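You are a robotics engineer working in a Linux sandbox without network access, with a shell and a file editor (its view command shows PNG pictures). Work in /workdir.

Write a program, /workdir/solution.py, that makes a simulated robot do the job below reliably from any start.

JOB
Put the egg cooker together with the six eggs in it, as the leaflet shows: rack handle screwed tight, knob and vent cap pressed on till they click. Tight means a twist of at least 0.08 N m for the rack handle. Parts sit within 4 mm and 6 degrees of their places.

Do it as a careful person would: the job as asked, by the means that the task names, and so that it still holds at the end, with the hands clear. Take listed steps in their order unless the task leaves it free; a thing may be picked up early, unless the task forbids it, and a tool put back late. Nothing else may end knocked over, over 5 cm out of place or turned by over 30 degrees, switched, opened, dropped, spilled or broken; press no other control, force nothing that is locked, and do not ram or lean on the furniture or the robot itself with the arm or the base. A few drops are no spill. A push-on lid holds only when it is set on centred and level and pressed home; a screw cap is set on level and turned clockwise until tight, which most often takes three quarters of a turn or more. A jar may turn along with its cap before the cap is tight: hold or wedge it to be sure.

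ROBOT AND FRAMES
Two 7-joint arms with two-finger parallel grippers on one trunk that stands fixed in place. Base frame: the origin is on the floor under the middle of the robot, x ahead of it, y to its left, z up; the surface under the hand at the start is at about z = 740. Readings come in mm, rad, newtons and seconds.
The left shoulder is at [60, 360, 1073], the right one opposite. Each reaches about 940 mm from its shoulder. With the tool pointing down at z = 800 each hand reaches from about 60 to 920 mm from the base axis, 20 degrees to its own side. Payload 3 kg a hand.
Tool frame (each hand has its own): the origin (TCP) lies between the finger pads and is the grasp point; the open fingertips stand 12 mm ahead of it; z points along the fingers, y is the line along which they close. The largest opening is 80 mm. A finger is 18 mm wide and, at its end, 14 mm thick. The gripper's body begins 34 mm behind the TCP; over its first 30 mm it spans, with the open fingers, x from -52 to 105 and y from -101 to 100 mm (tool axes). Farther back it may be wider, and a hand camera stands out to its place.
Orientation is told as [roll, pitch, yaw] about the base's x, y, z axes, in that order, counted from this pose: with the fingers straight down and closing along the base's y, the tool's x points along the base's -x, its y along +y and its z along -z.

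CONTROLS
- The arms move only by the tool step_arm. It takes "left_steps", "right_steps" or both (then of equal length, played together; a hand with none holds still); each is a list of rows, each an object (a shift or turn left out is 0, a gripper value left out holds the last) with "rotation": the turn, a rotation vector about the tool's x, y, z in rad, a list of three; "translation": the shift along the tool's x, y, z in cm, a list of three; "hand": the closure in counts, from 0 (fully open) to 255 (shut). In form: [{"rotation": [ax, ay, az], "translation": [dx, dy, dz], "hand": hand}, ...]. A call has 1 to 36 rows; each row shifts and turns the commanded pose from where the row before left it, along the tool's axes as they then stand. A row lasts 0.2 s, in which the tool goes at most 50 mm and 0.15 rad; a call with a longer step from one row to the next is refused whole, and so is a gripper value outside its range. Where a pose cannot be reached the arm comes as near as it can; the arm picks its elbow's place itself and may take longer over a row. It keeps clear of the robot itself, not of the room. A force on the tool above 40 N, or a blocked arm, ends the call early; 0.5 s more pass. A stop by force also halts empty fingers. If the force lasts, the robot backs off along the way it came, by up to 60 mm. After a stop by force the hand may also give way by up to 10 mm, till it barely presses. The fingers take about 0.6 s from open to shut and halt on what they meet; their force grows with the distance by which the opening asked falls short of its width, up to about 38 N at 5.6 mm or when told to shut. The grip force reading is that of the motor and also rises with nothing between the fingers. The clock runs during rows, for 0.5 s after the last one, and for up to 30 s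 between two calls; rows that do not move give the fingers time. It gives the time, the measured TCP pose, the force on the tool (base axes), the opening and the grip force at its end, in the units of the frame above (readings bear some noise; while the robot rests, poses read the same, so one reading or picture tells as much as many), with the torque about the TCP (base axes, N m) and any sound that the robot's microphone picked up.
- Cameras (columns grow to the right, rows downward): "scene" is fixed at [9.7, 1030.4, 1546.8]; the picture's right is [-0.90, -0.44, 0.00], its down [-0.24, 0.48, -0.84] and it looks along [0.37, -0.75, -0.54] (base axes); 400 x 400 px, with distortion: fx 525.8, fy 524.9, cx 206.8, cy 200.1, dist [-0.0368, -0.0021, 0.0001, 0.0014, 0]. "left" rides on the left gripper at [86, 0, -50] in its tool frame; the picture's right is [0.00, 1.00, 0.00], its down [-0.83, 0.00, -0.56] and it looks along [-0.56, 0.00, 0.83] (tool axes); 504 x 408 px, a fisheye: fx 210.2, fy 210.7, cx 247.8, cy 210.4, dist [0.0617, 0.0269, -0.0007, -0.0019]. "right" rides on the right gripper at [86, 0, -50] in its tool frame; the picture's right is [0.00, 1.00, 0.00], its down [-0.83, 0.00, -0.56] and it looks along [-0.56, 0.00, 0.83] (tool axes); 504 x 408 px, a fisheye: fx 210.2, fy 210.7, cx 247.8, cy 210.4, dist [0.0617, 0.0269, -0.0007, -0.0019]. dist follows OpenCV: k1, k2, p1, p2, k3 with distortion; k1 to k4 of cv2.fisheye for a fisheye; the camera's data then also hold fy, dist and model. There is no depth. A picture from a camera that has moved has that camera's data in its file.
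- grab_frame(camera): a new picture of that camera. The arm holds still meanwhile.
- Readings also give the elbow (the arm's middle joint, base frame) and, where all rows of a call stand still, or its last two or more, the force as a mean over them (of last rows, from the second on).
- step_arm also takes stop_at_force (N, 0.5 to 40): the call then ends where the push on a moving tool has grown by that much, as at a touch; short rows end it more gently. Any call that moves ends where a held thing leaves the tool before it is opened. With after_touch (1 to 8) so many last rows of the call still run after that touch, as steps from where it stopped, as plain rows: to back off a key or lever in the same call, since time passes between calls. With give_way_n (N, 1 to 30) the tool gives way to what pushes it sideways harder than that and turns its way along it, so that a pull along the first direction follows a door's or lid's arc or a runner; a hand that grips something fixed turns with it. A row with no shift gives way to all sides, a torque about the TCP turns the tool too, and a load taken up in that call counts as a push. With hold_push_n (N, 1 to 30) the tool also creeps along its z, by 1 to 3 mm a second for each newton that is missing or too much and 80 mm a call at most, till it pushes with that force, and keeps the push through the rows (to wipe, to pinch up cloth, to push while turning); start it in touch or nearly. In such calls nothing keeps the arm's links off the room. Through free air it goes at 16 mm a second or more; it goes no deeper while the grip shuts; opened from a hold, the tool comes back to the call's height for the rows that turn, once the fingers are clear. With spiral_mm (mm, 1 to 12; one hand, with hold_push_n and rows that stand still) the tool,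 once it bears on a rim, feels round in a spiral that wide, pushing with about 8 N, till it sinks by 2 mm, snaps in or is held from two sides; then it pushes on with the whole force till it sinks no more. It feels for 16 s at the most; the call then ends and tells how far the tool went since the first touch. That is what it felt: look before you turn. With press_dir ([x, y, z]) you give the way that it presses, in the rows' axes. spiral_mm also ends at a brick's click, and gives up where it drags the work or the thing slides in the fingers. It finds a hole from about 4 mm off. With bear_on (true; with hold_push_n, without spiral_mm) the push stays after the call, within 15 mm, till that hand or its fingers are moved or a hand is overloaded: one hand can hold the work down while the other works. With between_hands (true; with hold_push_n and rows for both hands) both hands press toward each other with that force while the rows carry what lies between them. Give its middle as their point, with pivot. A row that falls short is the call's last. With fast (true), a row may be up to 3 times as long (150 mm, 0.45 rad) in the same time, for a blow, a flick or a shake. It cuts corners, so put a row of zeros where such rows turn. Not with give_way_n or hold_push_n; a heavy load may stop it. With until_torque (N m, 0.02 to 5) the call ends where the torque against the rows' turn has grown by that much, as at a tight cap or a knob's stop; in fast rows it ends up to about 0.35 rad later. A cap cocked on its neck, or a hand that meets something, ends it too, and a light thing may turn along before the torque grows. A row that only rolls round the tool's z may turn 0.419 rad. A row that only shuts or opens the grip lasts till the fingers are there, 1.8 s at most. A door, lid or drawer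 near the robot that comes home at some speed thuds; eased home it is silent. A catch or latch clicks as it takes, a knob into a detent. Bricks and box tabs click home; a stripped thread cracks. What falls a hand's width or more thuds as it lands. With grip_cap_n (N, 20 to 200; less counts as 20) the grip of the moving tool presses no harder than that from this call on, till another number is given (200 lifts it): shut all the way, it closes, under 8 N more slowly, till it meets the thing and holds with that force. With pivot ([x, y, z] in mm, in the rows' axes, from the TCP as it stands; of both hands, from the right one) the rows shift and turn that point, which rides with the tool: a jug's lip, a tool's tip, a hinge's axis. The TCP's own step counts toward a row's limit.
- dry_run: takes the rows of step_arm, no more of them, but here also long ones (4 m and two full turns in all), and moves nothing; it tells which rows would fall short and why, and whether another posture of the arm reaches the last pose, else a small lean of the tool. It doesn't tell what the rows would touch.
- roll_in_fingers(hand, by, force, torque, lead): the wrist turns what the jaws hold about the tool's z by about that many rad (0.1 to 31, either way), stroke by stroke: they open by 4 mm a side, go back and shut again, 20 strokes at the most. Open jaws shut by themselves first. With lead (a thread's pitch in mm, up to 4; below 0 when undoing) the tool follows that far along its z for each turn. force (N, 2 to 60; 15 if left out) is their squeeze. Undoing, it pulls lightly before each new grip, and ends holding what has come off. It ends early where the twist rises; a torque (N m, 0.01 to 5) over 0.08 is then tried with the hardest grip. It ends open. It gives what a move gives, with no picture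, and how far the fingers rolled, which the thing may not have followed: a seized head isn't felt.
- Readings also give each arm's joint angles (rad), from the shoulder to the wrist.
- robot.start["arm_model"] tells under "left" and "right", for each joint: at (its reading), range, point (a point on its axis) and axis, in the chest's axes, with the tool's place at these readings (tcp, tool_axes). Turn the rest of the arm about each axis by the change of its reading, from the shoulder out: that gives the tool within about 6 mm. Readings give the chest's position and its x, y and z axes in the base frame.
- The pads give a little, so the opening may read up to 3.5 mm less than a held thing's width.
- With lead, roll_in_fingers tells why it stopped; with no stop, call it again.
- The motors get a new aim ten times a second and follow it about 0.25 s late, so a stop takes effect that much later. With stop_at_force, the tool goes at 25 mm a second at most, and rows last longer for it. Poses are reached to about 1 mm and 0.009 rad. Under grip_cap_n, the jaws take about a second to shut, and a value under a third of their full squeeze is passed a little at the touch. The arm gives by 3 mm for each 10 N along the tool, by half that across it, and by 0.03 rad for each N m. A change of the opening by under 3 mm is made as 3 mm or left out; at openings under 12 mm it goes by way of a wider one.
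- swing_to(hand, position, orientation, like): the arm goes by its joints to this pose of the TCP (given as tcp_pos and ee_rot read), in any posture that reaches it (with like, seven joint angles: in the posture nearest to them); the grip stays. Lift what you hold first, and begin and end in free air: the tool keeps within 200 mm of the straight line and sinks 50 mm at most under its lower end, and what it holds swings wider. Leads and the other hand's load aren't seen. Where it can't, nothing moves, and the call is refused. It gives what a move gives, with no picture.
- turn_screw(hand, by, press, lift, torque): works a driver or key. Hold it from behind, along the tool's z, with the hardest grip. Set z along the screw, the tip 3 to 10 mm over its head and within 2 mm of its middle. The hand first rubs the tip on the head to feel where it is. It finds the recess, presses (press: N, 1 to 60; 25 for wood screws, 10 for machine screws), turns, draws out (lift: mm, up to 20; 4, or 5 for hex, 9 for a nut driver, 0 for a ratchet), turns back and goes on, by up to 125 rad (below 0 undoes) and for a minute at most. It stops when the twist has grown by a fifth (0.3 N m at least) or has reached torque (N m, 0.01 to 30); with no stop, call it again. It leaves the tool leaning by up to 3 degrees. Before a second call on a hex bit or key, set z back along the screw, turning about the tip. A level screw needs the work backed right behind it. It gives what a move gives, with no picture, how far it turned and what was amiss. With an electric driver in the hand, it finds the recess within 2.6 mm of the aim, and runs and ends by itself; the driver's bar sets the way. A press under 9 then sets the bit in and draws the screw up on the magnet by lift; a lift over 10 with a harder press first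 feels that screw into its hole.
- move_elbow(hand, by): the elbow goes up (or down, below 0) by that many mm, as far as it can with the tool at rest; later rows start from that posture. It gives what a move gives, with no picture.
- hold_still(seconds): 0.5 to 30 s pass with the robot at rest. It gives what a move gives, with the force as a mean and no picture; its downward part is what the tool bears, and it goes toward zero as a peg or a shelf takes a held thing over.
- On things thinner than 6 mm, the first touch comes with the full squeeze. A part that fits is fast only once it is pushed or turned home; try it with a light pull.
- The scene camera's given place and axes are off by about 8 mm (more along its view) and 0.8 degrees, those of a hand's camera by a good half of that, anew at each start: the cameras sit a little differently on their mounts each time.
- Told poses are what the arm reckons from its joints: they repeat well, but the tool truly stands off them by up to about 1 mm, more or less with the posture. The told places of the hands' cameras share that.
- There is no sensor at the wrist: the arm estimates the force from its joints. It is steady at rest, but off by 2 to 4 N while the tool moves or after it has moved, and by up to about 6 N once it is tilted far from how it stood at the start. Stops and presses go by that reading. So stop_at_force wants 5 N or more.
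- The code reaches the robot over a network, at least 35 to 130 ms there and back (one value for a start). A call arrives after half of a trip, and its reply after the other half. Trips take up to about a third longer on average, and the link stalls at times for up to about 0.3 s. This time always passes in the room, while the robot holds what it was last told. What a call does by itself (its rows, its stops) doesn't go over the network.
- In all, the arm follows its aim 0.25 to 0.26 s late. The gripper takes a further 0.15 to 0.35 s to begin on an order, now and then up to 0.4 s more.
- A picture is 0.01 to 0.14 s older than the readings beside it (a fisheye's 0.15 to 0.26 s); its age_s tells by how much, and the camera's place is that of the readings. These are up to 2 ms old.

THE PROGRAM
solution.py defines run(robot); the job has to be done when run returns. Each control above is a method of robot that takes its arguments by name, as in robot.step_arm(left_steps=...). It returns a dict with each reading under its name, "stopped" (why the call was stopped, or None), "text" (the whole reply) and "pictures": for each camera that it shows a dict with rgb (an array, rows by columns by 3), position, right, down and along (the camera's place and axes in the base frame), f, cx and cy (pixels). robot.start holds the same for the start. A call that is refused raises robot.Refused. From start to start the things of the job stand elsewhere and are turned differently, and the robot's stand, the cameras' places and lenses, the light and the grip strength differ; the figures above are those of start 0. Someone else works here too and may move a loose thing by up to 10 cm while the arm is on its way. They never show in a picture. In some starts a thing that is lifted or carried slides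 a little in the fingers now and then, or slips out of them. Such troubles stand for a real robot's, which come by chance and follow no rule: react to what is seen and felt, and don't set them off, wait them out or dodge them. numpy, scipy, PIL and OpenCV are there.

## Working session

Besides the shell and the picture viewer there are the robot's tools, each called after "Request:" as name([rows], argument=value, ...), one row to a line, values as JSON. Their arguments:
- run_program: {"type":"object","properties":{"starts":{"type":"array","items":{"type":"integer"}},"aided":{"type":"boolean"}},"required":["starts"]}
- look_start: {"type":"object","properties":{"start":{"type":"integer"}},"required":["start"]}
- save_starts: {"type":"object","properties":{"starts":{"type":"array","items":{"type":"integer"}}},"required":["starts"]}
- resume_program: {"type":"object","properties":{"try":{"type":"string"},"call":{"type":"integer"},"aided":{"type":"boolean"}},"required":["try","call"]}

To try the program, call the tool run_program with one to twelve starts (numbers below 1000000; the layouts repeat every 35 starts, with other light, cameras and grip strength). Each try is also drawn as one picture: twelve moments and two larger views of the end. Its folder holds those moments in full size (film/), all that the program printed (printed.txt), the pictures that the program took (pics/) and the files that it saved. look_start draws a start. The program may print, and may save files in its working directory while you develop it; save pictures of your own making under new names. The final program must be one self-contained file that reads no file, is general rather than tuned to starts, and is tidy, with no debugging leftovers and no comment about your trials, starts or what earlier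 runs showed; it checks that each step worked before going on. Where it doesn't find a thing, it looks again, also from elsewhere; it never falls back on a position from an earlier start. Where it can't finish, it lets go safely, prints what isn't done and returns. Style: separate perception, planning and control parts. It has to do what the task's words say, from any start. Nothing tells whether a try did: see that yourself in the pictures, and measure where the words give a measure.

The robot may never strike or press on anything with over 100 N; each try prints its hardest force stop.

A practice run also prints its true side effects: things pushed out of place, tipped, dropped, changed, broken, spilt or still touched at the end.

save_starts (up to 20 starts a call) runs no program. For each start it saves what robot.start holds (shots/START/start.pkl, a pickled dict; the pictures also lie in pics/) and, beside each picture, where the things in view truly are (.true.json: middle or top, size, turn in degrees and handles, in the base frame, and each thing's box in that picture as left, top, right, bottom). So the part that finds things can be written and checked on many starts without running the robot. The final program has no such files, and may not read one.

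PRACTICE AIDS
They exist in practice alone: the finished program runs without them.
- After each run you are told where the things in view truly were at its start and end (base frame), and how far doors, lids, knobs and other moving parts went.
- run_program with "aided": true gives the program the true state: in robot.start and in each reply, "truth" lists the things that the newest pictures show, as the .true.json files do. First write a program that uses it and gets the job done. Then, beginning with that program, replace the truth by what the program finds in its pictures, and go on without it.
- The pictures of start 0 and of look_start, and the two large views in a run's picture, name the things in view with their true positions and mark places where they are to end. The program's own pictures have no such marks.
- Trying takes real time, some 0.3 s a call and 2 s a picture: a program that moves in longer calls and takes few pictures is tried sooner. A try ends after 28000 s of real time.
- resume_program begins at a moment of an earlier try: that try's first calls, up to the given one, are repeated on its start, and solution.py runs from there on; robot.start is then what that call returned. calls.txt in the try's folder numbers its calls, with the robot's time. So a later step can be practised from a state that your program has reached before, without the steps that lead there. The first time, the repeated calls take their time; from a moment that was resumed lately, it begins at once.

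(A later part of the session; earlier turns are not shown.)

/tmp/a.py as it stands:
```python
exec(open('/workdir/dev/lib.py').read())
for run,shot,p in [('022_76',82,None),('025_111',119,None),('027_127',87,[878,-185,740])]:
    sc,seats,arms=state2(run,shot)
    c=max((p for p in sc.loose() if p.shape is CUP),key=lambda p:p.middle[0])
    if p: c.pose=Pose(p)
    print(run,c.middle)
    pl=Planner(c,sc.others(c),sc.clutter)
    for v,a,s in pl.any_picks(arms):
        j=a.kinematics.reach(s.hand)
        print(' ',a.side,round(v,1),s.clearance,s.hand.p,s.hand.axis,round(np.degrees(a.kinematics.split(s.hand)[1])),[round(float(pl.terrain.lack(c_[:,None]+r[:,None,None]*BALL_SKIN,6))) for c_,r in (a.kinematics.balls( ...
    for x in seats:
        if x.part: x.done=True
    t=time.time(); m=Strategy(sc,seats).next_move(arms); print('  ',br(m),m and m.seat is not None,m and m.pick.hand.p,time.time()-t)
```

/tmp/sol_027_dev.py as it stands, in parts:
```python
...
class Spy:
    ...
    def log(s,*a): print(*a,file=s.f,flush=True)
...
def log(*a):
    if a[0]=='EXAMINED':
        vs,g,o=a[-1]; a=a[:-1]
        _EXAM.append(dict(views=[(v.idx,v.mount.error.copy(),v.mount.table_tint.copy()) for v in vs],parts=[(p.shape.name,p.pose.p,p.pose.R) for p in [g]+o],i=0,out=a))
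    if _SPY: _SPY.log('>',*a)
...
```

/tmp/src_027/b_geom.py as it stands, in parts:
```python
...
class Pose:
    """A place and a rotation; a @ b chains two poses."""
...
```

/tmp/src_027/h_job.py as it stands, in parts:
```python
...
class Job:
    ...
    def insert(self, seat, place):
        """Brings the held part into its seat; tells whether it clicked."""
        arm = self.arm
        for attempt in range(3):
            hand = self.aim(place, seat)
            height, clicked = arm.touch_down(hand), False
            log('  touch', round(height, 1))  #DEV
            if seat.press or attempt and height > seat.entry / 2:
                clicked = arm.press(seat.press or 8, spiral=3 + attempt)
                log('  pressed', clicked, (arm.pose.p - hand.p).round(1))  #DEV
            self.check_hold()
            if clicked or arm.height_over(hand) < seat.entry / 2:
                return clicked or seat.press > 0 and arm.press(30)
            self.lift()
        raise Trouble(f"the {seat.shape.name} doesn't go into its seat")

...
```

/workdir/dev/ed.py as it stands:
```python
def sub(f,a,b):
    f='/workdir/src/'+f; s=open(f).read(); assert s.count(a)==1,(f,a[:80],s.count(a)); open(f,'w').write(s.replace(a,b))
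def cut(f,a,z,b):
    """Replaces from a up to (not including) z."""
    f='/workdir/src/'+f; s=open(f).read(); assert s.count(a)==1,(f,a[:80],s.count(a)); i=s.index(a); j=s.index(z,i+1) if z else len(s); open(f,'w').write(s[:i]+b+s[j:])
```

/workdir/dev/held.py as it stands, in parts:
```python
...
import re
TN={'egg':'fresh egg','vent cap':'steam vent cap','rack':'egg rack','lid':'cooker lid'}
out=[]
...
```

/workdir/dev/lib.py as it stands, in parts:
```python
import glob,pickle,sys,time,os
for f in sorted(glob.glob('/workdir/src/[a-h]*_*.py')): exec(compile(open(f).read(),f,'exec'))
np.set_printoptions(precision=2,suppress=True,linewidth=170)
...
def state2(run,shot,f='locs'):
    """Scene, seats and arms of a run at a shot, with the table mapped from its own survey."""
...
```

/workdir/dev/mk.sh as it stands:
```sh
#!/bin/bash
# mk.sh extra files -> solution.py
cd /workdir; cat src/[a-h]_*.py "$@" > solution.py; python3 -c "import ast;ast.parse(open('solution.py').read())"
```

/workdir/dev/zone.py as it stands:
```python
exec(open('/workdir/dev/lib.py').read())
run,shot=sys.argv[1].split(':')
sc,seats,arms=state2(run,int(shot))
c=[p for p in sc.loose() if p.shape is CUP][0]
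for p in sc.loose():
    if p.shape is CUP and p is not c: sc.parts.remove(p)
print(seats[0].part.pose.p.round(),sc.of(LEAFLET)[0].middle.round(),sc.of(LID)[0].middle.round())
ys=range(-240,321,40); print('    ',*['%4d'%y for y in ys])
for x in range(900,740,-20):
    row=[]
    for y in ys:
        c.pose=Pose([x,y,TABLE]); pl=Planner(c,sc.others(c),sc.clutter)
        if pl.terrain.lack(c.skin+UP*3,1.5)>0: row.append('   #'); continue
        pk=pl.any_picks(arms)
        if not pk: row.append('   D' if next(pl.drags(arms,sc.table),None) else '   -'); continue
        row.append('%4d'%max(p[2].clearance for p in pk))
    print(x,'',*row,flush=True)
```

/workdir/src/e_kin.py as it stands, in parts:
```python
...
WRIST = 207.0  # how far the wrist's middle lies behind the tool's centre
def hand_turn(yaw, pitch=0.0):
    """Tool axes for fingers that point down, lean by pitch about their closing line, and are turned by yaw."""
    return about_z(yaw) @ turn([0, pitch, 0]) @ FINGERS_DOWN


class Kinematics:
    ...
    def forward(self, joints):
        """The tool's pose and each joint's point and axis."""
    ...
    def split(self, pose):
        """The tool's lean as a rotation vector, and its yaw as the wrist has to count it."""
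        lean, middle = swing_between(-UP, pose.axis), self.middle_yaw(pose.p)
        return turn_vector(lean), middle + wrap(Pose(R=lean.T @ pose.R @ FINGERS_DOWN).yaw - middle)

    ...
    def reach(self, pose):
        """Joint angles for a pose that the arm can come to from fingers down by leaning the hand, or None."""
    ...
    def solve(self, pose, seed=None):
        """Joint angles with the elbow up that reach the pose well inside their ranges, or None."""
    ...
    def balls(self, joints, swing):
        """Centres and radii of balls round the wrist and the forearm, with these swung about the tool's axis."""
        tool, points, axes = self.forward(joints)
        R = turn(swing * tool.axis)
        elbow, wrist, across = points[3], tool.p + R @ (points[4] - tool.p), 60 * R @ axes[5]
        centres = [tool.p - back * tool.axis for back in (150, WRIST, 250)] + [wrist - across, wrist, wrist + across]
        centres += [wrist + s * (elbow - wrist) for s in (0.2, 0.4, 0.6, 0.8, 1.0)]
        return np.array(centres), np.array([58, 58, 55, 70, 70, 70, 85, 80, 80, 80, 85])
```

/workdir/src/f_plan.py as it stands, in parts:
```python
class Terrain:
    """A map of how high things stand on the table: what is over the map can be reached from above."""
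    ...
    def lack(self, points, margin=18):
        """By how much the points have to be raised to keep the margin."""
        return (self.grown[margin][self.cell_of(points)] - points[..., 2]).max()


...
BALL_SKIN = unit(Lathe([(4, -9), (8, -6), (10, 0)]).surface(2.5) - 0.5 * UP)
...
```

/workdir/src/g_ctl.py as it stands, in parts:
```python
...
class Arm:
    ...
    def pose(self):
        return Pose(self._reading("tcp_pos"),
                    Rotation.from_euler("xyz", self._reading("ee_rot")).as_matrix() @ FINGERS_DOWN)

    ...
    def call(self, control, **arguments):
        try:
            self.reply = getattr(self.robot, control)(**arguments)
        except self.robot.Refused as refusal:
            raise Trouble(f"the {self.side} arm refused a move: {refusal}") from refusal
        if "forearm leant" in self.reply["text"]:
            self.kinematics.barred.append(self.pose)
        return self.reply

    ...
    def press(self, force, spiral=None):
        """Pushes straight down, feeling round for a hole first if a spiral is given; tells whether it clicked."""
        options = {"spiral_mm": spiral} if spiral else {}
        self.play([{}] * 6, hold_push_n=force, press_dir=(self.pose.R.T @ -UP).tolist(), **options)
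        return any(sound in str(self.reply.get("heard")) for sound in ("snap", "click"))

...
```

```bash
cd /workdir && grep -n "left wrist leant" runs/0*/log.txt | cut -c1-260; cat > /tmp/e.py <<'E'
exec(open('/workdir/dev/ed.py').read())
cut('e_kin.py','        elbow, wrist, across =',None,'''        elbow, wrist, across = points[3], tool.p + R @ (points[4] - tool.p), R @ axes[5]
        centres = [tool.p - back * tool.axis for back in (150, WRIST, 250)]
        centres += [wrist + aside * across for aside in (-80, 0, 80)]
        centres += [wrist + 0.15 * (elbow - wrist) + aside * across for aside in (-70, 70)]
        centres += [wrist + share * (elbow - wrist) for share in (0.2, 0.4, 0.6, 0.8, 1.0)]
        return np.array(centres), np.array([58, 58, 55, 66, 70, 66, 60, 60, 85, 80, 80, 80, 85])
''')
sub('g_ctl.py','"forearm leant" in','"leant on" in')
E
python3 /tmp/e.py; cat > /tmp/b.py <<'E'
exec(open('/workdir/dev/lib.py').read())
def solve2(self,pose,seed,e):
    joints=np.array(seed,float)
    for _ in range(60):
        tool, points, axes = self.forward(joints)
        error = np.concatenate([(pose.p - tool.p) / 300, cv2.Rodrigues(pose.R @ tool.R.T)[0].ravel(),[0.3 * (e-joints[2])]])
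        if np.linalg.norm(error[:6]) < 2e-3 and abs(joints[2]-e) < 0.03: return joints
        slopes = np.vstack([np.cross(axes, tool.p - points).T / 300, axes.T, 0.3 * np.eye(7)[2]])
        step = np.linalg.solve(slopes.T @ slopes + 1e-3 * np.eye(7), slopes.T @ error)
        joints += step * min(1, 0.5 / np.abs(step).max())
for run,shot,p,yaw,pitch,e in [('022_76',82,[866,-133,783],161,20,-.08),('025_111',119,[865,-135,781],-3,-20,-.21),('027_127',88,[877,-185,854],183,41,-.185)]:
    sc,seats,arms=state2(run,shot); K=[a for a in arms if a.side=='right'][0].kinematics
    T=Terrain(sc.parts); P=Pose(p,hand_turn(np.radians(yaw),np.radians(pitch))); j0=K.reach(P)
    j=solve2(K,P,j0,e)
    c,r=K.balls(j,0); print(e,j,[round(float(T.lack(cc+rr*BALL_SKIN,0))) for cc,rr in zip(c,r)])
E
OMP_NUM_THREADS=1 python3 /tmp/b.py; OMP_NUM_THREADS=1 python3 /tmp/a.py
```

```text
runs/016_start23/log.txt:356:#224 step l 11  t552.8 [531.2, -195.3, 820.8] [13.9, 46.4, 97.0] F [-2.2, -0.6, 0.0] w 53.0 g 0.1  [('the left wrist leant on something, up to 27 N', '')]
runs/016_start23/log.txt:357:#225 step l 11 {'stop_at_force': 8} t553.8 [532.4, -196.2, 821.0] [13.4, 46.6, 96.6] F [-1.6, -1.8, -0.4] w 53.0 g 0.0 stopped in row 3 (left hand): the arm was blocked (hand on something outside); the commanded pose is now the mea
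runs/016_start23/log.txt:358:#226 step l 3  t554.9 [533.0, -195.2, 850.1] [13.5, 46.5, 96.7] F [-2.0, 0.9, -1.2] w 53.0 g 0.1  [('the left wrist leant on something, up to 7 N', ''), ('hardest press of base, trunk or arm so far', '55 N'), ('stops so far', 1)]
-0.08 [ 0.34  1.27 -0.08  0.86 -0.2   0.75 -2.35] [-102, -169, -221, -117, -110, 16, -145, -18, -118, -187, -213, -240, -261]
-0.21 [ 0.41  1.23 -0.21  0.97  0.1   0.63  0.35] [-100, -165, -212, -89, -97, 14, -133, -23, -118, -187, -218, -248, -274]
-0.185 [ 0.34  1.   -0.18  1.38 -0.12  0.06 -2.78] [-145, -112, -123, -107, -68, 18, -164, -31, -92, -221, -265, -309, -348]
022_76 [ 866.78 -134.84  756.  ]
  right 4.1 4.5 [ 865.35 -139.1   775.79] [ 0.16  0.47 -0.87] 71 [-23, -38, -67]
   poaching cup r c4.5/3.0 l30/30 True [ 865.35 -139.1   775.79] 3.1803581714630127
025_111 [ 866.35 -135.08  756.  ]
  right 5.1 4.5 [ 865.13 -137.9   773.46] [ 0.14  0.31 -0.94] 67 [-45, -57, -78]
   poaching cup r c4.5/4.5 l20/20 True [ 865.13 -137.9   776.46] 2.2874929904937744
027_127 [ 878. -185.  756.]
  right 4.7 4.5 [ 876.46 -187.67  776.46] [ 0.17  0.3  -0.94] 60 [-45, -63, -43]
   poaching cup r c4.5/4.5 l20/20 True [ 876.46 -187.67  776.46] 1.8223133087158203
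```

```bash
cd /workdir && sed -i 's/for aside in (-80, 0, 80)/for aside in (-75, 0, 75)/; s/\[58, 58, 55, 66, 70, 66, 60, 60,/[58, 58, 55, 62, 68, 62, 58, 58,/' src/e_kin.py && export OMP_NUM_THREADS=1 && python3 /tmp/b.py && (timeout 500 python3 dev/zone.py 027_127:87 > /tmp/z_new.txt & mkdir -p /tmp/old && sed 's#/workdir/src/#/tmp/src_027/#' dev/lib.py > /tmp/old/lib.py && sed 's#/workdir/dev/lib.py#/tmp/old/lib.py#' dev/zone.py > /tmp/old/zone.py && timeout 500 python3 /tmp/old/zone.py 027_127:87 > /tmp/z_old.txt; wait; cat /tmp/z_old.txt /tmp/z_new.txt)
```

```text
-0.08 [ 0.34  1.27 -0.08  0.86 -0.2   0.75 -2.35] [-102, -169, -221, -125, -111, 4, -149, -20, -118, -187, -213, -240, -261]
-0.21 [ 0.41  1.23 -0.21  0.97  0.1   0.63  0.35] [-100, -165, -212, -94, -99, 5, -135, -25, -118, -187, -218, -248, -274]
-0.185 [ 0.34  1.   -0.18  1.38 -0.12  0.06 -2.78] [-145, -112, -123, -112, -69, 10, -165, -32, -92, -221, -265, -309, -348]
[644. -53. 741.] [1006.  -48.  873.] [ 738. -322.  778.]
     -240 -200 -160 -120  -80  -40    0   40   80  120  160  200  240  280  320
900    12    9    -    -    -    -    -    -   12   18   18   18   18   18   18
880    18   18    -    4    -    -    -    -   12   18   18   18   18   18   18
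860    18   18   18   12    -    -    -   12   18   18   18   18   18   18   18
840    18   18   18   18   18    -    3    9   18   18   18   18   18   18   18
820     #   18   18   18   12    -    -   18   18   18   18   18   18   18   18
800     #    #   12   18   18    -    -   12   18   18   18   18   18   18   18
780     #    #   12   12   12    6    -   12   18   18   18   18   18   18   18
760     #    #    9    3    -    -    -    9   12   18   18   18   18   18   18
[644. -53. 741.] [1006.  -48.  873.] [ 738. -322.  778.]
     -240 -200 -160 -120  -80  -40    0   40   80  120  160  200  240  280  320
900     9    9    -    -    -    -    -    -    3   18   18   18   18   18   18
880    18   18    -   18    -    -    -   12   12   18   18   18   18   18   18
860    18   18   18   12    -    -    -   12   18   18   18   18   18   18   18
840    18   18   18   18   18    -    3    9   18   18   18   18   18   18   18
820     #   18   18   18   12   12    -   18   18   18   18   18   18   18   18
800     #    #   12   18   18    9    4   12   18   18   18   18   18   18   18
780     #    #   12   12   12    6    -   12   18   18   18   18   18   18   18
760     #    #    9    3    -    -    -    9   12   18   18   18   18   18   18
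```

```bash
cd /workdir && for d in runs/026_* runs/027_*; do echo -n "${d#runs/} "; grep "SEATED \(egg rack\|upper tier\|cooker lid\|steam vent\|vent\)" $d/log.txt | sed 's/> SEATED //; s/q3.*//; s/egg //; s/upper //; s/cooker //; s/True//; s/steam vent //' | tr '\n' '|'; echo; done; cat src/d_see4.py | sed -n 1,170p
```

```text
026_start112 tier  [-0.  -0.2  1.6] 0.3 |vent cap  [-0.1  -3.   -0.15] 1.4 |
026_start113 tier  [ 0.4 -0.7  0.8] 0.2 |
026_start114 tier  [-0.3  0.4  1.3] 0.1 |vent cap  [ 0.6   0.8  -1.95] 0.5 |
026_start115 tier  [0.7 0.4 1.5] 0.3 |vent cap  [-0.4   0.3  -0.45] 0.2 |
026_start116 tier  [ 0.8 -0.5  0.2] 0.1 |vent cap  [ 3.    0.3  -0.25] 1.1 |
026_start117 tier  [ 0.3 -1.   1.1] 0.1 |vent cap  [ 0.7  -1.4  -1.25] 0.8 |
026_start118 tier  [-0.  -0.1  1.7] 0.1 |vent cap  [-1.4   0.7  -0.75] 0.6 |
026_start119 tier  [0.7 0.  1.1] 0.0 |vent cap  [0.4  3.6  1.45] 1.1 |
026_start120 tier  [ 0.3 -0.5  0.9] 0.2 |vent cap  [-1.8   0.3  -0.35] 0.5 |
026_start121 tier  [ 1.4 -0.   0.4] 0.4 |vent cap  [-4.    1.1   0.15] 0.4 |
026_start122 tier  [-0.3 -1.   0.9] 0.1 |vent cap  [-0.1   2.7  -0.85] 0.5 |
026_start123 
027_start113 tier  [0.5 0.9 1.9] 0.2 |vent cap  [-0.6   1.6  -0.25] 0.3 |
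027_start123 tier  [ 1.  -0.6  0.6] 0.3 |vent cap  [-0.9   0.9  -0.35] 0.0 |
027_start124 tier  [ 0.6 -0.   0.8] 0.1 |vent cap  [ 1.2   2.8  -1.05] 0.3 |
027_start125 tier  [ 0.2 -0.8  0.7] 0.1 |vent cap  [-4.9  -0.7  -1.45] 0.4 |
027_start126 tier  [0.5 0.  1.4] 0.1 |vent cap  [ 0.5  -0.3  -0.75] 0.3 |
027_start127 tier  [-0.1  0.2  1.1] 0.1 |vent cap  [-1.4  -0.9  -0.65] 0.1 |
027_start128 tier  [ 0.5 -0.5  1.1] 0.2 |vent cap  [0.2  1.7  0.05] 1.3 |
027_start140 tier  [-0.1 -0.3  1.6] 0.2 |vent cap  [ 0.5  -0.3  -0.35] 0.4 |
027_start141 tier  [ 0.2 -0.6  0.9] 0.1 |vent cap  [ 0.7  -3.3  -2.55] 1.3 |
027_start142 tier  [ 0.3 -0.6  1.6] 0.1 |vent cap  [ 0.2   2.5  -0.15] 0.6 |
027_start143 tier  [ 0.7 -0.7  1.6] 0.2 |vent cap  [-0.5  -2.   -0.05] 0.3 |
027_start144 tier  [-0.1 -0.6  1. ] 0.1 |vent cap  [ 0.2  -0.2  -0.05] 0.3 |


COUNTS = {RACK: 1, BASE: 1, TIER: 1, LID: 1, CUP: 4, BEAKER: 1, HANDLE: 1, KNOB: 1, CAP: 1, EGG: 6}
WORK_AREA = (180, -600), (1000, 560)
SURE, LIKELY = 0.42, 0.25  # support from which a find is believed: at once, and after a closer look


class Scene:
    """What is known to be on the table."""

    def __init__(self):
        self.parts = []
        self.table = self.clutter = None  # maps of the table top and of the low things on it
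        self.felt = None  # those of the low things that the fingers have met

    def of(self, shape):
        return [part for part in self.parts if part.shape is shape]

    def loose(self):
        """The parts that still lie about."""
        return [part for part in self.parts if part.shape in COUNTS and part.shape is not BASE and not part.on]

    def others(self, *parts):
        return [other for other in self.parts if other not in parts]

    def lacks(self, shape):
        return COUNTS[shape] - len(self.of(shape))

    def missing(self):
        return [shape for shape in COUNTS if self.lacks(shape) > 0]

    def move(self, part, pose):
        """Notes a part's new pose; what it carries goes along."""
        for rider in self.parts:
            if rider.on is part:
                self.move(rider, pose @ part.pose.inverse() @ rider.pose)
        part.pose = pose

    def calibrate(self, views):
        """Learns the cameras' colours and mounts from the large parts, wherever they stand."""
        for mount in {id(view.mount): view.mount for view in views}.values():
            learn_table_tint([view for view in views if view.mount is mount])
        top, parts = TopView(views, *WORK_AREA, 5), []
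        for shape in (RACK, BASE, TIER, LID, CUP):
            parts += [Part(shape, pose) for pose in top.places(shape, 0, COUNTS[shape], parts)]
        fit(views, parts, [on_table(part.shape, 8) for part in parts], spans=(10, 8, 6, 4, 3, 2), calibrate=True)
        self.parts = [part for part in parts if (support(views, part, parts) or 0) > 0.3]

    def refine(self, views):
        """Fits all parts and the cameras' mounts together; the pads tie each camera to its fingers."""
        fit(views + [view.of_hand() for view in views], self.parts + [Part(PADS, Pose())],
            [on_table(part.shape, 2) for part in self.parts] + [doubt(0, 0)], spans=(4, 3, 2, 2), calibrate=True)
        for egg in self.of(EGG):
            egg.pose = egg.pose.raised(max(0, TABLE - egg.floor))

    def add_leaflet(self, views):
        """The leaflet stands behind the parts, and is in the way of the hands there."""
        nearest = np.median([part.middle[0] for part in self.parts]) + 50
        top = TopView(views, (nearest, WORK_AREA[0][1]), (1250, WORK_AREA[1][1]), 5)
        finds = best_finds(search(top, LEAFLET, self.parts), self.parts)
        log('leaflet', [(round(s, 2), p.middle.round()) for s, p in finds[:2]])  #DEV
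        self.parts += [part for _, part in finds[:1]]

    def complete(self, views, needed):
        """Adds missing parts that rest on the table with the needed support; returns places for a closer look."""
        top, hints = TopView(views, *WORK_AREA, 2.5), []
        for shape in self.missing():
            wanted = self.lacks(shape)
            for score, part in best_finds(search(top, shape, self.parts, wanted), self.parts)[:wanted]:
                log('find', shape.name, round(score, 2), part.middle.round(1), round(part.pose.tilt, 2))  #DEV
                if score > needed:
                    self.parts.append(part)
                elif score > 0.1:
                    hints.append(part.middle)
        return hints

    def guesses(self, views, shape, place):
        """Where a shape that was lost near a place may lie, on the table or on a large part; the likeliest first."""
        finds = search(TopView(views, *WORK_AREA, 2.5), shape, self.parts, self.lacks(shape), fallen=True)
        for carrier in self.parts:
            if carrier.shape.decks and any(unit(view.camera.p - carrier.middle)[2] > 0.65 for view in views):
                top = TopView(views, carrier.pose.p[:2] - 170, carrier.pose.p[:2] + 170, 2.5)
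                for deck in carrier.shape.decks:
                    floor = carrier.pose.p[2] + deck - TABLE
                    finds += [(score, part) for score, part in search(top, shape, self.parts, -1, floor, fallen=True)
                              if carrier.distance(np.array([[*part.middle[:2], carrier.pose.p[2] + 8]]))[0] < 0]
        finds = [(score * (1 + math.exp(-np.linalg.norm((part.middle - place)[:2]) / 100)), part)
                 for score, part in finds if score > 0.08]
        log('guesses', shape.name, [(round(s, 2), p.middle.round(), round(np.degrees(p.pose.tilt))) for s, p in best_finds(finds, self.parts)[:4]])  #DEV
        return [part for _, part in best_finds(finds, self.parts)]

    def _match(self, views, part, guess, doubts, reach, axes=np.eye(3)[:2]):
        """The support for the part's best pose near a guess in close pictures, and that pose."""
        found, others = Part(part.shape, guess), self.others(part)
        if reach:
            snap(views, found, others, reach, axes)
        fit(views, [found], [doubts], others, (4, 3, 2))
        return support(views, found, others, shaded=True) or 0, found.pose

    def locate(self, views, part, doubts, reach=10):
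        """Corrects a part's pose from close pictures; tells whether they show it there, or None if it is hidden."""
        score, pose = self._match(views, part, part.pose, doubts, reach)
        log('  locate', part.shape.name, round(score, 2), (pose.to_world(part.shape.middle) - part.middle).round(1), np.degrees(turn_vector(pose.R @ part.pose.R.T)).round(1))  #DEV
        if score < (0.28 if part.shape.reach > 35 else 0.42):
            return False if exposure(views, part, self.others(part)) > 0.3 else None
        self.move(part, pose)
        return True

    def lies_otherwise(self, views, part):
        """Whether pictures that leave a doubt about the part's pose show it plainly at a different tilt."""
        score = support(views, part, self.others(part), shaded=True) or 0
        if score > part.shape.plain:
            return False
        better, found = identify(views, part, self.others(part))
        log('  OTHERWISE', part.shape.name, round(score, 2), round(better, 2), round(np.degrees(found.pose.tilt)))  #DEV
        return better > max(part.shape.plain, score + 0.1) and abs(found.pose.tilt - part.pose.tilt) > 0.2

    def locate_held(self, view, part):
        """Corrects the pose of a part in the fingers.

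        The more it would have slid, the clearer that has to show; most of all along the line of sight.
        """
        axes, sight, finds = view.hand.R, unit(part.middle - view.camera.p), [(0.3, part.pose)]
        slides = [(0, 1.3, 0.012, 0, 0), (8, 3, 0.012, 0, 0.1), (12, 4, (0.05, 0.2, 0.05), 0, 0.16)]
        slides += [(14, 4, 0.15, roll, 0.16) for roll in (-0.3, 0.3) if part.shape is EGG]
        for reach, shift, angle, roll, handicap in slides:
            start = part.pose.turned(turn(roll * axes[:, 0]), part.middle)
            score, pose = self._match([view], part, start, doubt((shift, 1, shift), angle, axes), reach, axes.T[::2])
            depth = abs((pose.to_world(part.shape.middle) - part.middle) @ sight)
            finds.append((score - handicap - 0.025 * max(0, depth - 2), pose))
        was = Part(part.shape, part.pose)  #DEV
        part.pose = max(finds, key=lambda find: find[0])[1]
        log('  held', part.shape.name, np.round([f[0] for f in finds[1:]], 2), ((part.middle - was.middle) @ axes).round(1), (np.degrees(turn_vector(part.pose.R @ was.pose.R.T)) @ axes).round(1))  #DEV

    def lean_across(self, view, egg, goal):
        """What a picture can tell of an egg's lean in its hole: its turn about the level line of sight."""
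        toward = unit((view.camera.p - egg.middle) * (1, 1, 0))
        pivot = goal.to_world(EGG.middle - UP * EGG_ROCKS)
        starts = (goal.turned(turn(toward * lean), pivot) for lean in (0, -0.17, 0.17))
        finds = (self._match([view], egg, start, rocking(EGG_ROCKS, 0.15, 0.5), 0) for start in starts)
        score, pose = max(finds, key=lambda find: find[0])
        log('  lean', round(score, 2), round(np.degrees(turn_vector(swing_between(UP, pose.axis)) @ toward), 1))  #DEV
        return (score > SURE) * turn_vector(swing_between(UP, pose.axis)) @ toward * toward

    def review(self, views):
        """Forgets loose parts that new pictures no longer show at their places."""
        self.follow_cooker(views)
        for part in self.loose():
            above = [view for view in views
                     if unit(view.camera.p - part.middle)[2] > 0.8 and view.sees(part.middle[None])[0]]
            if above and self.locate(above, part, sliding(part.shape, 2), 6) is False:
                self.parts.remove(part)

    def stack(self):
        """The cooker's large parts as far as it is built, from the base up."""
        return sorted((part for part in self.parts if part.shape.decks and (part.on or part.shape is BASE)),
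                      key=lambda part: part.pose.p[2])

    def follow_cooker(self, views):
        """Measures the cooker anew, and searches for it by its uppermost large part if it has been shifted."""
        base, top = self.stack()[0], self.stack()[-1]
        if self.locate(views, top, sliding(top.shape, 3)) is False:
            area = TopView(views, top.pose.p[:2] - 260, top.pose.p[:2] + 260, 5)
            finds = search(area, top.shape, self.loose(), floor=top.pose.p[2] - TABLE)
            for score, find in best_finds(finds, self.loose())[:1]:
                if score > SURE:
                    self.move(base, top.shape.alike_near(find.pose, top.pose) @ top.pose.inverse() @ base.pose)
        if top.shape is RACK:
            self.locate(views, base, sliding(BASE, 3), 6)
            self.locate(views, top, sliding(RACK, 3), 6)
```

```bash
cd /workdir && grep -h SEATED runs/027_start125/log.txt | tail -3; for d in 027_start125 026_start121 026_start116; do echo == $d; n=$(grep -n "plan.*lid" runs/$d/log.txt | tail -1 | cut -d: -f1); tail -n +$n runs/$d/log.txt | grep "^>" | cut -c1-150 | grep -v "locate poaching\|locate fresh\|locate water"; done
```

```text
> SEATED poaching cup True [-0.9  0.  -0.1] 0.7 q3 -0.045
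> SEATED lid True [-0.4 -0.5 -0.3] 0.2 q3 0.14
> SEATED vent cap True [-4.9  -0.7  -1.45] 0.4 q3 0.412
== 027_start125
> plan lid seat right 28.4 [(18.0, array([ 702., -279.,  803.]), 0, 7), (18.0, array([580., -12., 940.]), 0, 0)]
>   locate upper tier 0.7 [0.2 0.4 0. ] [ 0.  -0.  -0.3]
>   locate lid 0.49 [ 0.6 -0.7 -0.4] [ 0.   0.  -0.2]
>   held lid [0.43 0.33 0.27] [ 0.3 -0.1  0.2] [-0.   0.1 -0.3]
>   locate upper tier 0.58 [0.8 1.3 0. ] [-0.   0.   0.8]
>   touch 0.0
>   locate lid 0.61 [ 0.6 -0.1 -0.3] [ 0.1 -0.  -0.1]
> SEATED lid True [-0.4 -0.5 -0.3] 0.2 q3 0.14
> plan vent cap seat right 25.1 [(18.0, array([418., 128., 755.]), 0, 100), (6.0, array([582., -10., 961.]), 0, 100)]
>   locate vent cap 0.77 [-0.4 -1.1 -0. ] [ 0.   0.  -0.3]
>   held vent cap [0.63 0.53 0.45] [-1.6  0.3  0.5] [-0.   0.1  0. ]
>   locate lid 0.57 [-0.2 -0.2  0.8] [ 0.   0.  -0.3]
>   touch 0.1
>   pressed False [-5.5 -0.4 -0.2]
>   locate vent cap 0.85 [ 0.1 -0.8  2.2] [-0.2  0.3 -0. ]
> SEATED vent cap True [-4.9  -0.7  -1.45] 0.4 q3 0.412
>   locate lid 0.44 [-3.8 -1.2  0. ] [0.  0.  0.1]
== 026_start121
> plan lid seat right 28.4 [(18.0, array([ 580., -360.,  803.]), 0, -1), (18.0, array([ 479., -111.,  940.]), 0, 1)]
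>   locate upper tier 0.68 [ 0.5 -0.6  0. ] [-0.   0.  -0.1]
>   locate lid 0.5 [ 0.3  0.  -0.6] [ 0.   0.  -0.1]
>   held lid [0.52 0.42 0.35] [ 0.7  0.5 -0.8] [-0.3  0.2 -0.2]
>   locate upper tier 0.32 [ 2.4 -0.8 -0. ] [-0.  0. -0.]
>   touch 0.7
>   locate lid 0.54 [ 0.4 -0.5 -0.9] [-0.5  0.1 -0.1]
> SEATED lid True [-0.  -0.1 -0.2] 0.5 q3 0.079
> plan vent cap seat left 22.5 [(12.0, array([365.,  15., 757.]), 10, -80), (6.0, array([ 482., -111.,  963.]), 10, -80)]
>   locate vent cap 0.78 [-1.5  1.9 -0.1] [ 0.   0.  -1.4]
>   held vent cap [0.32 0.33 0.28] [ 3.9  1.2 -4.6] [ 0.1 -0.2 -0. ]
>   locate lid 0.54 [ 0.2 -0.7 -0.8] [ 0.  -0.  -0.2]
>   replanned None
> TROUBLE the vent cap can't be set down as it lies in the fingers
>   held vent cap [0.16 0.34 0.27] [-6.7  0.   5.5] [-0. -0.  0.]
>   replanned None
> TROUBLE the vent cap can't be set down as it lies in the fingers
>   locate lid 0.39 [-0.8  0.9  0. ] [ 0.   0.  -0.1]
> guesses vent cap [(1.04, array([365.,   7., 753.]), 4)]
> EXAMINED vent cap 0.77 [365.   7. 753.] [363.6  10.4 748.1] 0
> plan vent cap seat right 22.8 [(9.0, array([364.,  11., 758.]), 10, 98), (6.0, array([ 481., -111.,  962.]), 10, 100)]
>   locate vent cap 0.67 [ 0.6 -1.  -0. ] [ 0.  -0.  -0.9]
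>   held vent cap [0.85 0.73 0.67] [-1.7 -0.8  1. ] [0. 0. 0.]
>   locate lid 0.48 [ 0.3  1.2 -0.9] [-0.   0.   0.4]
>   touch 1.9
>   pressed True [-3.9  1.3 -0.3]
>   locate vent cap 0.87 [-0.1 -0.3  0.6] [ 0.1 -0.2 -0. ]
> SEATED vent cap True [-4.    1.1   0.15] 0.4 q3 0.6
>   locate lid 0.45 [-3.6  0.2  0. ] [-0.  -0.   0.5]
== 026_start116
> plan lid seat right 27.3 [(18.0, array([ 688., -221.,  803.]), 0, 2), (18.0, array([581.,  41., 938.]), 0, 0)]
>   locate upper tier 0.41 [0.3 0.2 0. ] [-0.  -0.  -0.2]
>   locate lid 0.47 [-0.3 -0.1 -0.1] [ 0.  0. -0.]
>   held lid [0.41 0.31 0.24] [-0.2  0.  -0.2] [-0.2 -0.4 -0.1]
>   locate upper tier 0.17 [ 3.5 -0.9  0. ] [0.  0.  0.3]
>   touch 1.0
>   locate lid 0.54 [-0.6  0.  -0.5] [0.4 0.3 0.1]
> SEATED lid True [ 0.7 -0.9  0.5] 0.5 q3 0.038
> plan vent cap seat left 22.6 [(12.0, array([510., 201., 757.]), 10, -30), (6.0, array([580.,  42., 963.]), 10, -30)]
>   locate vent cap 0.82 [-1.8  1.6 -0.1] [0.  0.  0.9]
>   held vent cap [0.59 0.51 0.43] [-1.   0.6  0.6] [ 0.   0.2 -0. ]
>   locate lid 0.51 [ 0.8 -0.4 -1.6] [-0.   0.   0.1]
>   touch 2.1
>   pressed True [ 2.5  1.5 -3.9]
>   locate vent cap 0.88 [ 0.4 -1.1  3.7] [-0.7  0.2 -0. ]
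> SEATED vent cap True [ 3.    0.3  -0.25] 1.1 q3 0.768
>   locate lid 0.49 [2.9 0.2 0. ] [-0.  -0.  -0.5]
```

```bash
cd /workdir && python3 - <<'E'
import glob,re
for name in ('knob','vent cap'):
  print(name)
  for d in sorted(glob.glob('runs/02[567]_*')):
    L=[l.strip() for l in open(d+'/log.txt')]
    cur=None;o=[]
    for i,l in enumerate(L):
        if l.startswith('> plan'): cur=l
        if cur and name in cur:
            if l.startswith('>   touch'): o.append('t'+l.split()[-1])
            if l.startswith('>   pressed'): o.append(l[12:].replace('  ',' '))
            if l.startswith('> SEATED') and name=='vent cap':
                o+= [x[4:40] for x in L[i:] if x.startswith('>   locate lid')][:1]
    print(' ',d[5:].replace('start',''),*o)
E
```

```text
knob
  025_105 t1.0 True [ 2.2 -1.2 -3.1]
  025_106 t0.5 True [-1.1 -1.6 -0.6]
  025_107 t6.4 True [ 0.7 2. -0.5]
  025_108 t8.2 True [ 0.  1.9 -0.5]
  025_109 t1.5 True [ 1.1 -2.3 -4.2]
  025_110 t9.8 True [-1.5 0.9 0.3]
  025_111 t10.3 True [ 2. -1.2 -1. ]
  025_89 t9.3 True [-1.3 0.7 0.2]
  025_90 t5.9 True [-0.7 0.9 -0.4]
  025_91 t1.3 True [ 2.2 -1.7 0.2]
  025_92 t9.3 True [ 2.2 0.4 -0.7]
  025_93 t8.4 True [ 2.8 -1.7 -0.5]
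  026_112 t1.5 True [-1.6 0.8 -0. ]
  026_113 t7.6 True [ 1.2 -0.9 0.2]
  026_114 t9.3 True [ 0.9 0.8 -0.5]
  026_115 t8.9 True [-2.4 -2.  0. ]
  026_116 t8.7 True [ 1.6 -0.5 -0.6]
  026_117 t8.8 True [-0.9 1.6 -0.8]
  026_118 t1.3 True [ 0.2 -0.5 0.2]
  026_119 t5.1 True [-1.9 -0.1 3.5]
  026_120 t1.7 True [-2.3 -2.9 0.3]
  026_121 t8.8 True [-0.8 -0.5 -0.1]
  026_122 t2.4 True [ 0.1 0.5 -1.3]
  026_123 t8.3 True [ 0.4 0.6 -0.5]
  027_113 t2.0 True [ 0.2 -1.3 0.2]
  027_123 t1.4 True [-2.  0.5 -0.1]
  027_124 t1.4 True [-0.2 0.7 -0. ]
  027_125 t12.3 False [-2.8 1.  5.7] t10.5 False [-3.8 -0.3 4.6]
  027_126 t1.1 True [ 1.9 -0.5 -0.2]
  027_127 t1.5 True [-0.  0.9 0.1]
  027_128 t1.0 True [-1.2 -2.2 -0.3]
  027_140 t8.4 True [ 0.1 1.3 -3.3]
  027_141 t0.8 True [-0.7 2.7 -1. ]
  027_142 t8.7 True [ 0.4 -0.3 -0.6]
  027_143 t9.2 True [0.2 0.6 0.3]
  027_144 t1.4 True [ 1.6 -1.5 -4.3]
vent cap
  025_105
  025_106 t2.0 True [0.2 0.6 0.2] locate lid 0.47 [1.1 0.4 0. ] [-0.  
  025_107 t0.7 True [-0.  3. -0.6] locate lid 0.45 [0.7 1.5 0. ] [-0.  
  025_108 t1.3 False [-0.2 -2.8 1.2] locate lid 0.42 [-0.2 -1.5  0. ] [ 0
  025_109 t1.5 True [ 0.9 0.1 -2.9] locate lid 0.44 [ 0.3 -1.5  0. ] [-0
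  025_110 t0.1 True [-2.3 2.2 -1.1] locate lid 0.42 [-2.4  0.3  0. ] [-0
  025_111 t1.2 True [-1.  3. -0.1] locate lid 0.48 [-1.2  1.   0. ] [-0
  025_89
  025_90 t1.5 True [-2.1 3.3 0.1] locate lid 0.42 [-1.3  0.7  0. ] [0.
  025_91 t2.1 True [0.5 0.2 0.7] locate lid 0.35 [0.8 1.3 0. ] [ 0.  
  025_92 t1.4 True [-2. -1.2 0.4] locate lid 0.42 [-1.5 -2.6  0. ] [-0
  025_93 t0.8 False [-1.3 -1.9 0.7] locate lid 0.41 [-0.5 -2.3  0. ] [0.
  026_112 t1.4 True [ 0.7 2.6 -0.2] locate lid 0.44 [-0.1  2.3  0. ] [-0
  026_113
  026_114 t5.9 True [-0.5 1.4 -1.1] locate lid 0.46 [ 0.6 -0.6  0. ] [0.
  026_115 t1.3 True [-0.4 0.4 -0.3] locate lid 0.48 [-1.  -0.2  0. ] [-0
  026_116 t2.1 True [ 2.5 1.5 -3.9] locate lid 0.49 [2.9 0.2 0. ] [-0.  
  026_117 t1.4 True [ 0.1 -0.6 0. ] locate lid 0.4 [ 0.2 -0.1  0. ] [-0.
  026_118 t1.1 True [-1.5 0.6 -2. ] locate lid 0.41 [-0.5 -0.5  0. ] [-0
  026_119 t2.5 True [0. 3.6 1.3] locate lid 0.53 [0.5 4.6 0. ] [-0. -
  026_120 t1.0 True [-1.9 1.1 -0.5] locate lid 0.5 [-0.9 -0.1  0. ] [ 0.
  026_121 t1.9 True [-3.9 1.3 -0.3] locate lid 0.45 [-3.6  0.2  0. ] [-0
  026_122 t1.1 True [-0.2 3.6 -0.4] locate lid 0.45 [0.5 0.7 0. ] [-0.  
  026_123
  027_113 t1.4 True [-0.6 1.4 -0. ] locate lid 0.45 [-0.3  0.7  0. ] [ 0
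  027_123 t1.3 True [-1.  1.3 0.1] locate lid 0.46 [0.  0.5 0. ] [ 0.  
  027_124 t1.2 True [ 0.6 2.4 -0.1] locate lid 0.44 [1.9 1.2 0. ] [-0.  
  027_125 t0.1 False [-5.5 -0.4 -0.2] locate lid 0.44 [-3.8 -1.2  0. ] [0.
  027_126 t1.8 True [ 0.8 -0.3 -0.9] locate lid 0.42 [-0.1 -0.6  0. ] [-0
  027_127 t0.9 True [-2.5 0. -0.3] locate lid 0.48 [-0.9 -1.3  0. ] [-0
  027_128 t1.6 True [-0.  1.4 0.2] locate lid 0.4 [-1.   0.7  0. ] [ 0.
  027_140 t1.4 True [ 0.8 -0.4 -0.3] locate lid 0.42 [-0.1 -0.4  0. ] [-0
  027_141 t1.2 True [-1.2 2.5 -5.1] locate lid 0.41 [-2.4  1.8  0. ] [ 0
  027_142 t1.2 True [0.2 2.9 0. ] locate lid 0.49 [0.1 2.  0. ] [-0.  
  027_143 t1.7 False [-1.2 -2.6 1.7] locate lid 0.39 [-1.3 -1.8  0. ] [ 0
  027_144 t2.0 True [ 0.2 -0.1 -0.2] locate lid 0.44 [ 0.7 -0.4  0. ] [-0
```

```bash
cd /workdir && n=$(grep -n "plan.*knob" runs/027_start125/log.txt | head -1 | cut -d: -f1); tail -n +$n runs/027_start125/log.txt | head -40 | cut -c1-230; for s in 124 140 144; do echo == $s; grep "TROUBLE\|EXAMINED\|SHIFT" runs/027_start$s/log.txt | cut -c1-170; done
```

```text
> plan timer knob seat left 18.4 [(4.5, array([811.,  74., 758.]), 10, -210), (12.0, array([468.,  29., 787.]), 10, -200)]
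#24 step r 11  t76.2 [398.8, -520.4, 1079.4] [0.0, -0.1, -0.2] F [-0.9, -1.1, 3.2] w 80.1 g 0.1  
#25 step l 35  t83.8 [810.6, 72.1, 781.5] [0.1, 9.9, 149.7] F [1.4, -0.2, -0.7] w 40.0 g 0.0  
#26 shot 10 left 
>   locate timer knob 0.57 [-0.3  2.3 -0.1] [ 0.  0. -1.]
#27 step l 2  t85.0 [811.0, 76.3, 777.3] [0.1, 9.9, 149.7] F [0.8, -0.6, -0.9] w 40.0 g 0.1  
#28 step l 5 {'stop_at_force': 8} t86.6 [811.4, 76.0, 757.7] [0.1, 9.9, 149.7] F [0.4, -0.2, -1.2] w 40.0 g 0.0  
#29 step l 1 {'grip_cap_n': 200} t87.8 [811.4, 75.9, 758.1] [-0.4, 10.0, 150.1] F [1.0, -0.6, -0.2] w 27.8 g 28.4  
#30 step l 4  t89.2 [811.0, 75.8, 772.6] [-0.4, 10.0, 150.1] F [0.9, -0.1, -1.0] w 27.8 g 27.9  
#31 step l 24  t94.8 [468.1, 30.0, 815.9] [0.4, 10.2, 159.9] F [0.4, -0.3, -0.3] w 27.8 g 27.6  
#32 shot 11 left 
>   held timer knob [0.47 0.47 0.29] [ 1.2 -0.6 -0.9] [ 0.1 -0.1  0. ]
>   locate base 0.68 [-2.1  2.  -0.7] [0. 0. 0.]
#33 step l 3  t96.3 [464.5, 31.0, 802.4] [-0.2, 10.3, 159.8] F [0.8, -0.1, -0.7] w 27.8 g 27.9  
#34 step l 16 {'stop_at_force': 5} t98.1 [464.6, 30.8, 798.2] [-0.3, 9.8, 159.8] F [0.9, -0.4, 0.0] w 27.8 g 27.6 stopped in row 6 (left hand): touch 
#35 step l 13 {'stop_at_force': 5} t99.3 [464.7, 30.7, 798.2] [-0.3, 9.8, 159.8] F [0.6, -0.3, 1.0] w 27.8 g 28.0 stopped in row 3 (left hand): touch 
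>   touch 12.3
#36 step l 6 {'hold_push_n': 24, 'press_dir': [-0.170167849078474, 0.004927054929526328, 0.9854027741333625], 'spiral_mm': 3} t105.1 [462.1, 31.3, 791.6] [-0.2, 11.0, 159.6] F [1.3, -0.7, -0.7] w 27.0 g 27.7 stopped in row 6 (left
>   pressed False [-2.8  1.   5.7]
#37 step l 4  t106.5 [462.0, 31.1, 806.0] [-0.2, 11.1, 159.6] F [0.5, -0.7, -1.1] w 27.0 g 27.5  
#38 step l 3  t107.7 [468.3, 29.0, 815.5] [0.0, 9.7, 160.0] F [0.7, -0.6, -0.9] w 27.0 g 28.1  
#39 shot 12 left 
>   held timer knob [ 0.2   0.07 -0.02] [0. 0. 0.] [0. 0. 0.]
>   locate base 0.69 [ 0.4  0.5 -0.4] [ 0.  0. -0.]
#40 step l 3  t109.2 [465.3, 30.5, 801.9] [-0.4, 10.4, 160.0] F [0.3, -0.7, -0.8] w 27.0 g 28.3  
#41 step l 15 {'stop_at_force': 5} t111.0 [465.8, 31.0, 796.8] [-0.4, 10.4, 160.0] F [0.4, -1.1, -0.6] w 27.0 g 28.1 stopped in row 6 (left hand): touch 
#42 step l 12 {'stop_at_force': 5} t112.2 [465.4, 30.7, 796.7] [-0.4, 10.4, 160.0] F [0.6, -1.6, -0.8] w 27.0 g 27.8 stopped in row 3 (left hand): touch 
>   touch 10.5
#43 step l 6 {'hold_push_n': 24, 'press_dir': [-0.18001332743985907, 0.006885592966595071, 0.9836400716489382], 'spiral_mm': 4} t121.8 [461.5, 30.6, 790.8] [-0.5, 10.2, 158.8] F [0.9, -0.3, 2.2] w 27.0 g 28.1 stopped in row 6 (lef
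>   pressed False [-3.8 -0.3  4.6]
#44 step l 6 {'hold_push_n': 30, 'press_dir': [-0.17706152929301175, 0.008857678476296368, 0.9841599241873398]} t123.6 [463.0, 30.4, 787.1] [-0.3, 10.7, 158.9] F [-2.3, 4.9, 23.4] w 27.3 g 27.6  
#45 step l 1  t125.4 [463.0, 30.4, 787.0] [-0.4, 10.7, 159.0] F [1.4, -1.0, -0.4] w 35.1 g 0.0  
#46 step l 5  t127.0 [462.4, 30.7, 797.5] [-0.5, 10.3, 159.0] F [1.0, -1.2, -0.8] w 35.1 g 0.0  
#47 step l 3  t128.2 [461.2, 31.1, 822.4] [-0.5, 10.2, 159.0] F [0.8, -0.9, -0.6] w 35.1 g 0.1  
#48 shot 13 left 
>   locate timer knob 0.62 [-0.5  0.1  4.5] [ 0.2 -0.1 -0. ]
> SEATED timer knob True [-2.7 -0.5  5.4] 0.6 q3 0.164
#49 step l 21  t133.2 [464.3, 29.6, 815.1] [0.3, -0.1, -84.2] F [0.4, -0.3, 0.6] w 0.0 g 20.4  
#50 step l 12 {'stop_at_force': 5} t135.1 [464.6, 30.0, 810.9] [0.2, 0.0, -84.3] F [1.1, -0.9, 1.7] w 0.0 g 20.2 stopped in row 6 (left hand): touch 
#51 step l 9 {'stop_at_force': 5} t136.5 [465.2, 29.1, 810.7] [0.2, 0.0, -84.3] F [1.3, -0.3, 1.3] w 0.0 g 20.5 stopped in row 4 (left hand): touch 
== 124
> TROUBLE the timer knob isn't where it was
> EXAMINED timer knob 0.69 [772.  76. 749.] [772.7  76.  749.2] 0
> TROUBLE the egg isn't where it was
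> EXAMINED egg 0.66 [ 464. -430.  766.] [ 465.  -430.3  762.3] 88
> plan egg SHIFT right 18.7 [(4.5, array([ 465., -430.,  762.]), 7, 4), (18.0, array([ 685., -450.,  761.]), 8, 64)]
> EXAMINED egg 0.64 [ 684. -451.  761.] [ 686.4 -452.5  761.8] 99
> TROUBLE stopped in row 7 (left hand): the held thing left the tool; the commanded pose is now the measured one
> TROUBLE the poaching cup slipped out of the fingers
> EXAMINED poaching cup 0.54 [681. 225. 766.] [678.  225.8 756.3] 0
> EXAMINED poaching cup 0.46 [605.  96. 765.] [603.7  91.4 755.5] 0
> EXAMINED poaching cup 0.07 [602.   2. 780.] [608.7 -14.5 777.5] 22
> EXAMINED poaching cup 0.69 [601. -37. 753.] [601.6 -35.4 756.6] 0
> TROUBLE the vent cap isn't where it was
> EXAMINED vent cap 0.85 [ 401. -157.  750.] [ 400.4 -156.8  748.7] 0
== 140
> plan rack handle SHIFT right 21.0 [(9.0, array([ 380., -187.,  758.]), 10, 83), (18.0, array([340., 134., 758.]), 10, 83)]
> TROUBLE the egg can't be set down as it lies in the fingers
> EXAMINED egg 0.58 [ 326. -235.  764.] [ 319.8 -248.1  761.7] 91
> plan egg SHIFT right 18.7 [(12.0, array([ 320., -246.,  762.]), 17, -11), (9.0, array([ 505., -435.,  761.]), 17, 110)]
> EXAMINED egg 0.7 [ 505. -434.  761.] [ 506.4 -435.3  761.5] 83
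== 144
> plan rack handle SHIFT left 21.9 [(9.0, array([ 442., -208.,  758.]), 1, -109), (18.0, array([385., 150., 758.]), 1, -109)]
> TROUBLE stopped in row 6 (right hand): the held thing left the tool; the commanded pose is now the measured one
> TROUBLE the poaching cup slipped out of the fingers
> EXAMINED poaching cup 0.67 [ 626. -213.  759.] [ 626.5 -214.6  756. ] 0
> TROUBLE stopped in row 6 (right hand): the held thing left the tool; the commanded pose is now the measured one
> TROUBLE the poaching cup slipped out of the fingers
> EXAMINED poaching cup 0.72 [653. -57. 756.] [654.2 -57.1 756.3] 0
> TROUBLE stopped in row 4 (right hand): the held thing left the tool; the commanded pose is now the measured one
> TROUBLE the poaching cup slipped out of the fingers
> EXAMINED poaching cup 0.8 [641.  21. 757.] [641.3  21.6 756.5] 0
```

```bash
cd /workdir && n=$(grep -n "plan.*knob" runs/027_start125/log.txt | head -1 | cut -d: -f1); tail -n +$n runs/027_start125/log.txt | sed -n '17p;30p;41,46p' | cut -c1-600
```

```text
>   touch 12.3
>   pressed False [-3.8 -0.3  4.6]
#52 step l 6 {'hold_push_n': 30, 'press_dir': [-4.336808689942018e-19, -0.003999989333341865, 0.9999920000106665]} t138.3 [468.7, 28.6, 800.0] [0.2, -0.3, -84.1] F [3.7, 1.5, 24.1] w 0.0 g 20.8  [('heard', 'snap')]
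#53 step l 3  t139.5 [464.7, 30.0, 818.8] [-0.2, 0.1, -84.1] F [1.1, -0.3, 0.0] w 0.0 g 20.1  
> plan water beaker seat left 28.8 [(18.0, array([533., 159., 796.]), 0, -20), (18.0, array([464., -47., 810.]), 0, -20)]
#54 step l 14  t143.8 [533.1, 158.8, 828.2] [-0.1, 0.1, -20.3] F [0.2, 0.2, 1.4] w 45.5 g 0.0  
#55 shot 14 left 
>   locate water beaker 0.51 [-0.6  0.9 -0.3] [ 0.   0.  -0.4]
```

```bash
cd /workdir && cat > /tmp/e.py <<'E'
exec(open('/workdir/dev/ed.py').read())
sub('h_job.py','''            if seat.press or attempt and height > seat.entry / 2:
                clicked = arm.press(seat.press or 8, spiral=3 + attempt)
''','''            if seat.press or attempt and height > seat.entry / 2:
                on_rim = height > 3.5  # a part that is in already would drag its carrier round with a spiral
                clicked = arm.press(seat.press or 8, spiral=3 + attempt if on_rim else None)
''')
E
python3 /tmp/e.py; export OMP_NUM_THREADS=1; (timeout 570 python3 dev/t3.py "range(0,24,2)" > /tmp/t3a.txt 2>&1 & timeout 570 python3 dev/t3.py "range(1,24,2)" > /tmp/t3b.txt 2>&1; wait); cat /tmp/t3a.txt /tmp/t3b.txt | cut -c1-260
```

```text
0 27s max 8s handleE r c9.0/18.0 l10/10 [ 380. -186.]->[355. 135. 752.];
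2 26s max 10s 
4 25s max 8s handleE l c9.0/18.0 l1/1 [ 442. -207.]->[400. 165. 752.];
6 31s max 8s ng cup r c18.0/18.0 l30/30 [859.  -3.]->[490. 135. 756.];
8 42s max 13s ng cup l c18.0/4.5 l20/20 [854.  63.]->[ 655. -120.  756.];
10 25s max 9s 
12 25s max 8s 
14 25s max 9s ng cup l c12.0/18.0 l10/10 [718.  70.]->[385. 195. 756.];
16 31s max 12s r tier l c18.0/18.0 l0/0 [586. 145.]->[565. 180. 799.]; handleE l c6.0/18.0 l10/10 [ 435. -249.]->[340.  90. 752.];
18 32s max 9s handle r c6.0/6.0 l10/10 [525. -92.]->[ 430. -450.  752.];
20 27s max 9s 
22 183s max 17s ng cup r c18.0/9.0 l10/10 [766. -60.]->[490.  75. 756.]; ng cup r c9.0/6.0 l20/20 [788.  42.]->[775. -60. 756.]; r tier l c18.0/18.0 l0/0 [738. 213.]->[685. 195. 799.]; beaker r c18.0/18.0 l20/20 [843. -39.]->[ 475. -210.  773.]; r tier l c18.0
1 27s max 8s 
3 28s max 10s handleE l c9.0/18.0 l1/1 [ 503. -148.]->[430. 180. 752.];
5 29s max 12s 
7 31s max 13s ng cup l c12.0/4.5 l0/0 [796. 110.]->[ 565. -120.  756.];
9 32s max 7s ng cup r c9.0/18.0 l30/30 [849. -75.]->[ 490. -120.  756.]; ng cup l c12.0/18.0 l0/0 [761.  29.]->[ 490. -225.  756.];
11 30s max 11s 
13 27s max 9s handleE r c6.0/18.0 l1/1 [ 525. -254.]->[ 430. -240.  752.]; handleE r c18.0/18.0 l1/1 [ 430. -240.]->[430.  90. 752.];
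15 24s max 9s 
17 26s max 9s 
19 28s max 10s 
21 26s max 10s 
23 29s max 11s 
```

```bash
cd /workdir && dev/mk.sh dev/dbg.py && python3 -c "import ast;ast.parse(open('solution.py').read())"
```

```text
(no output)
```

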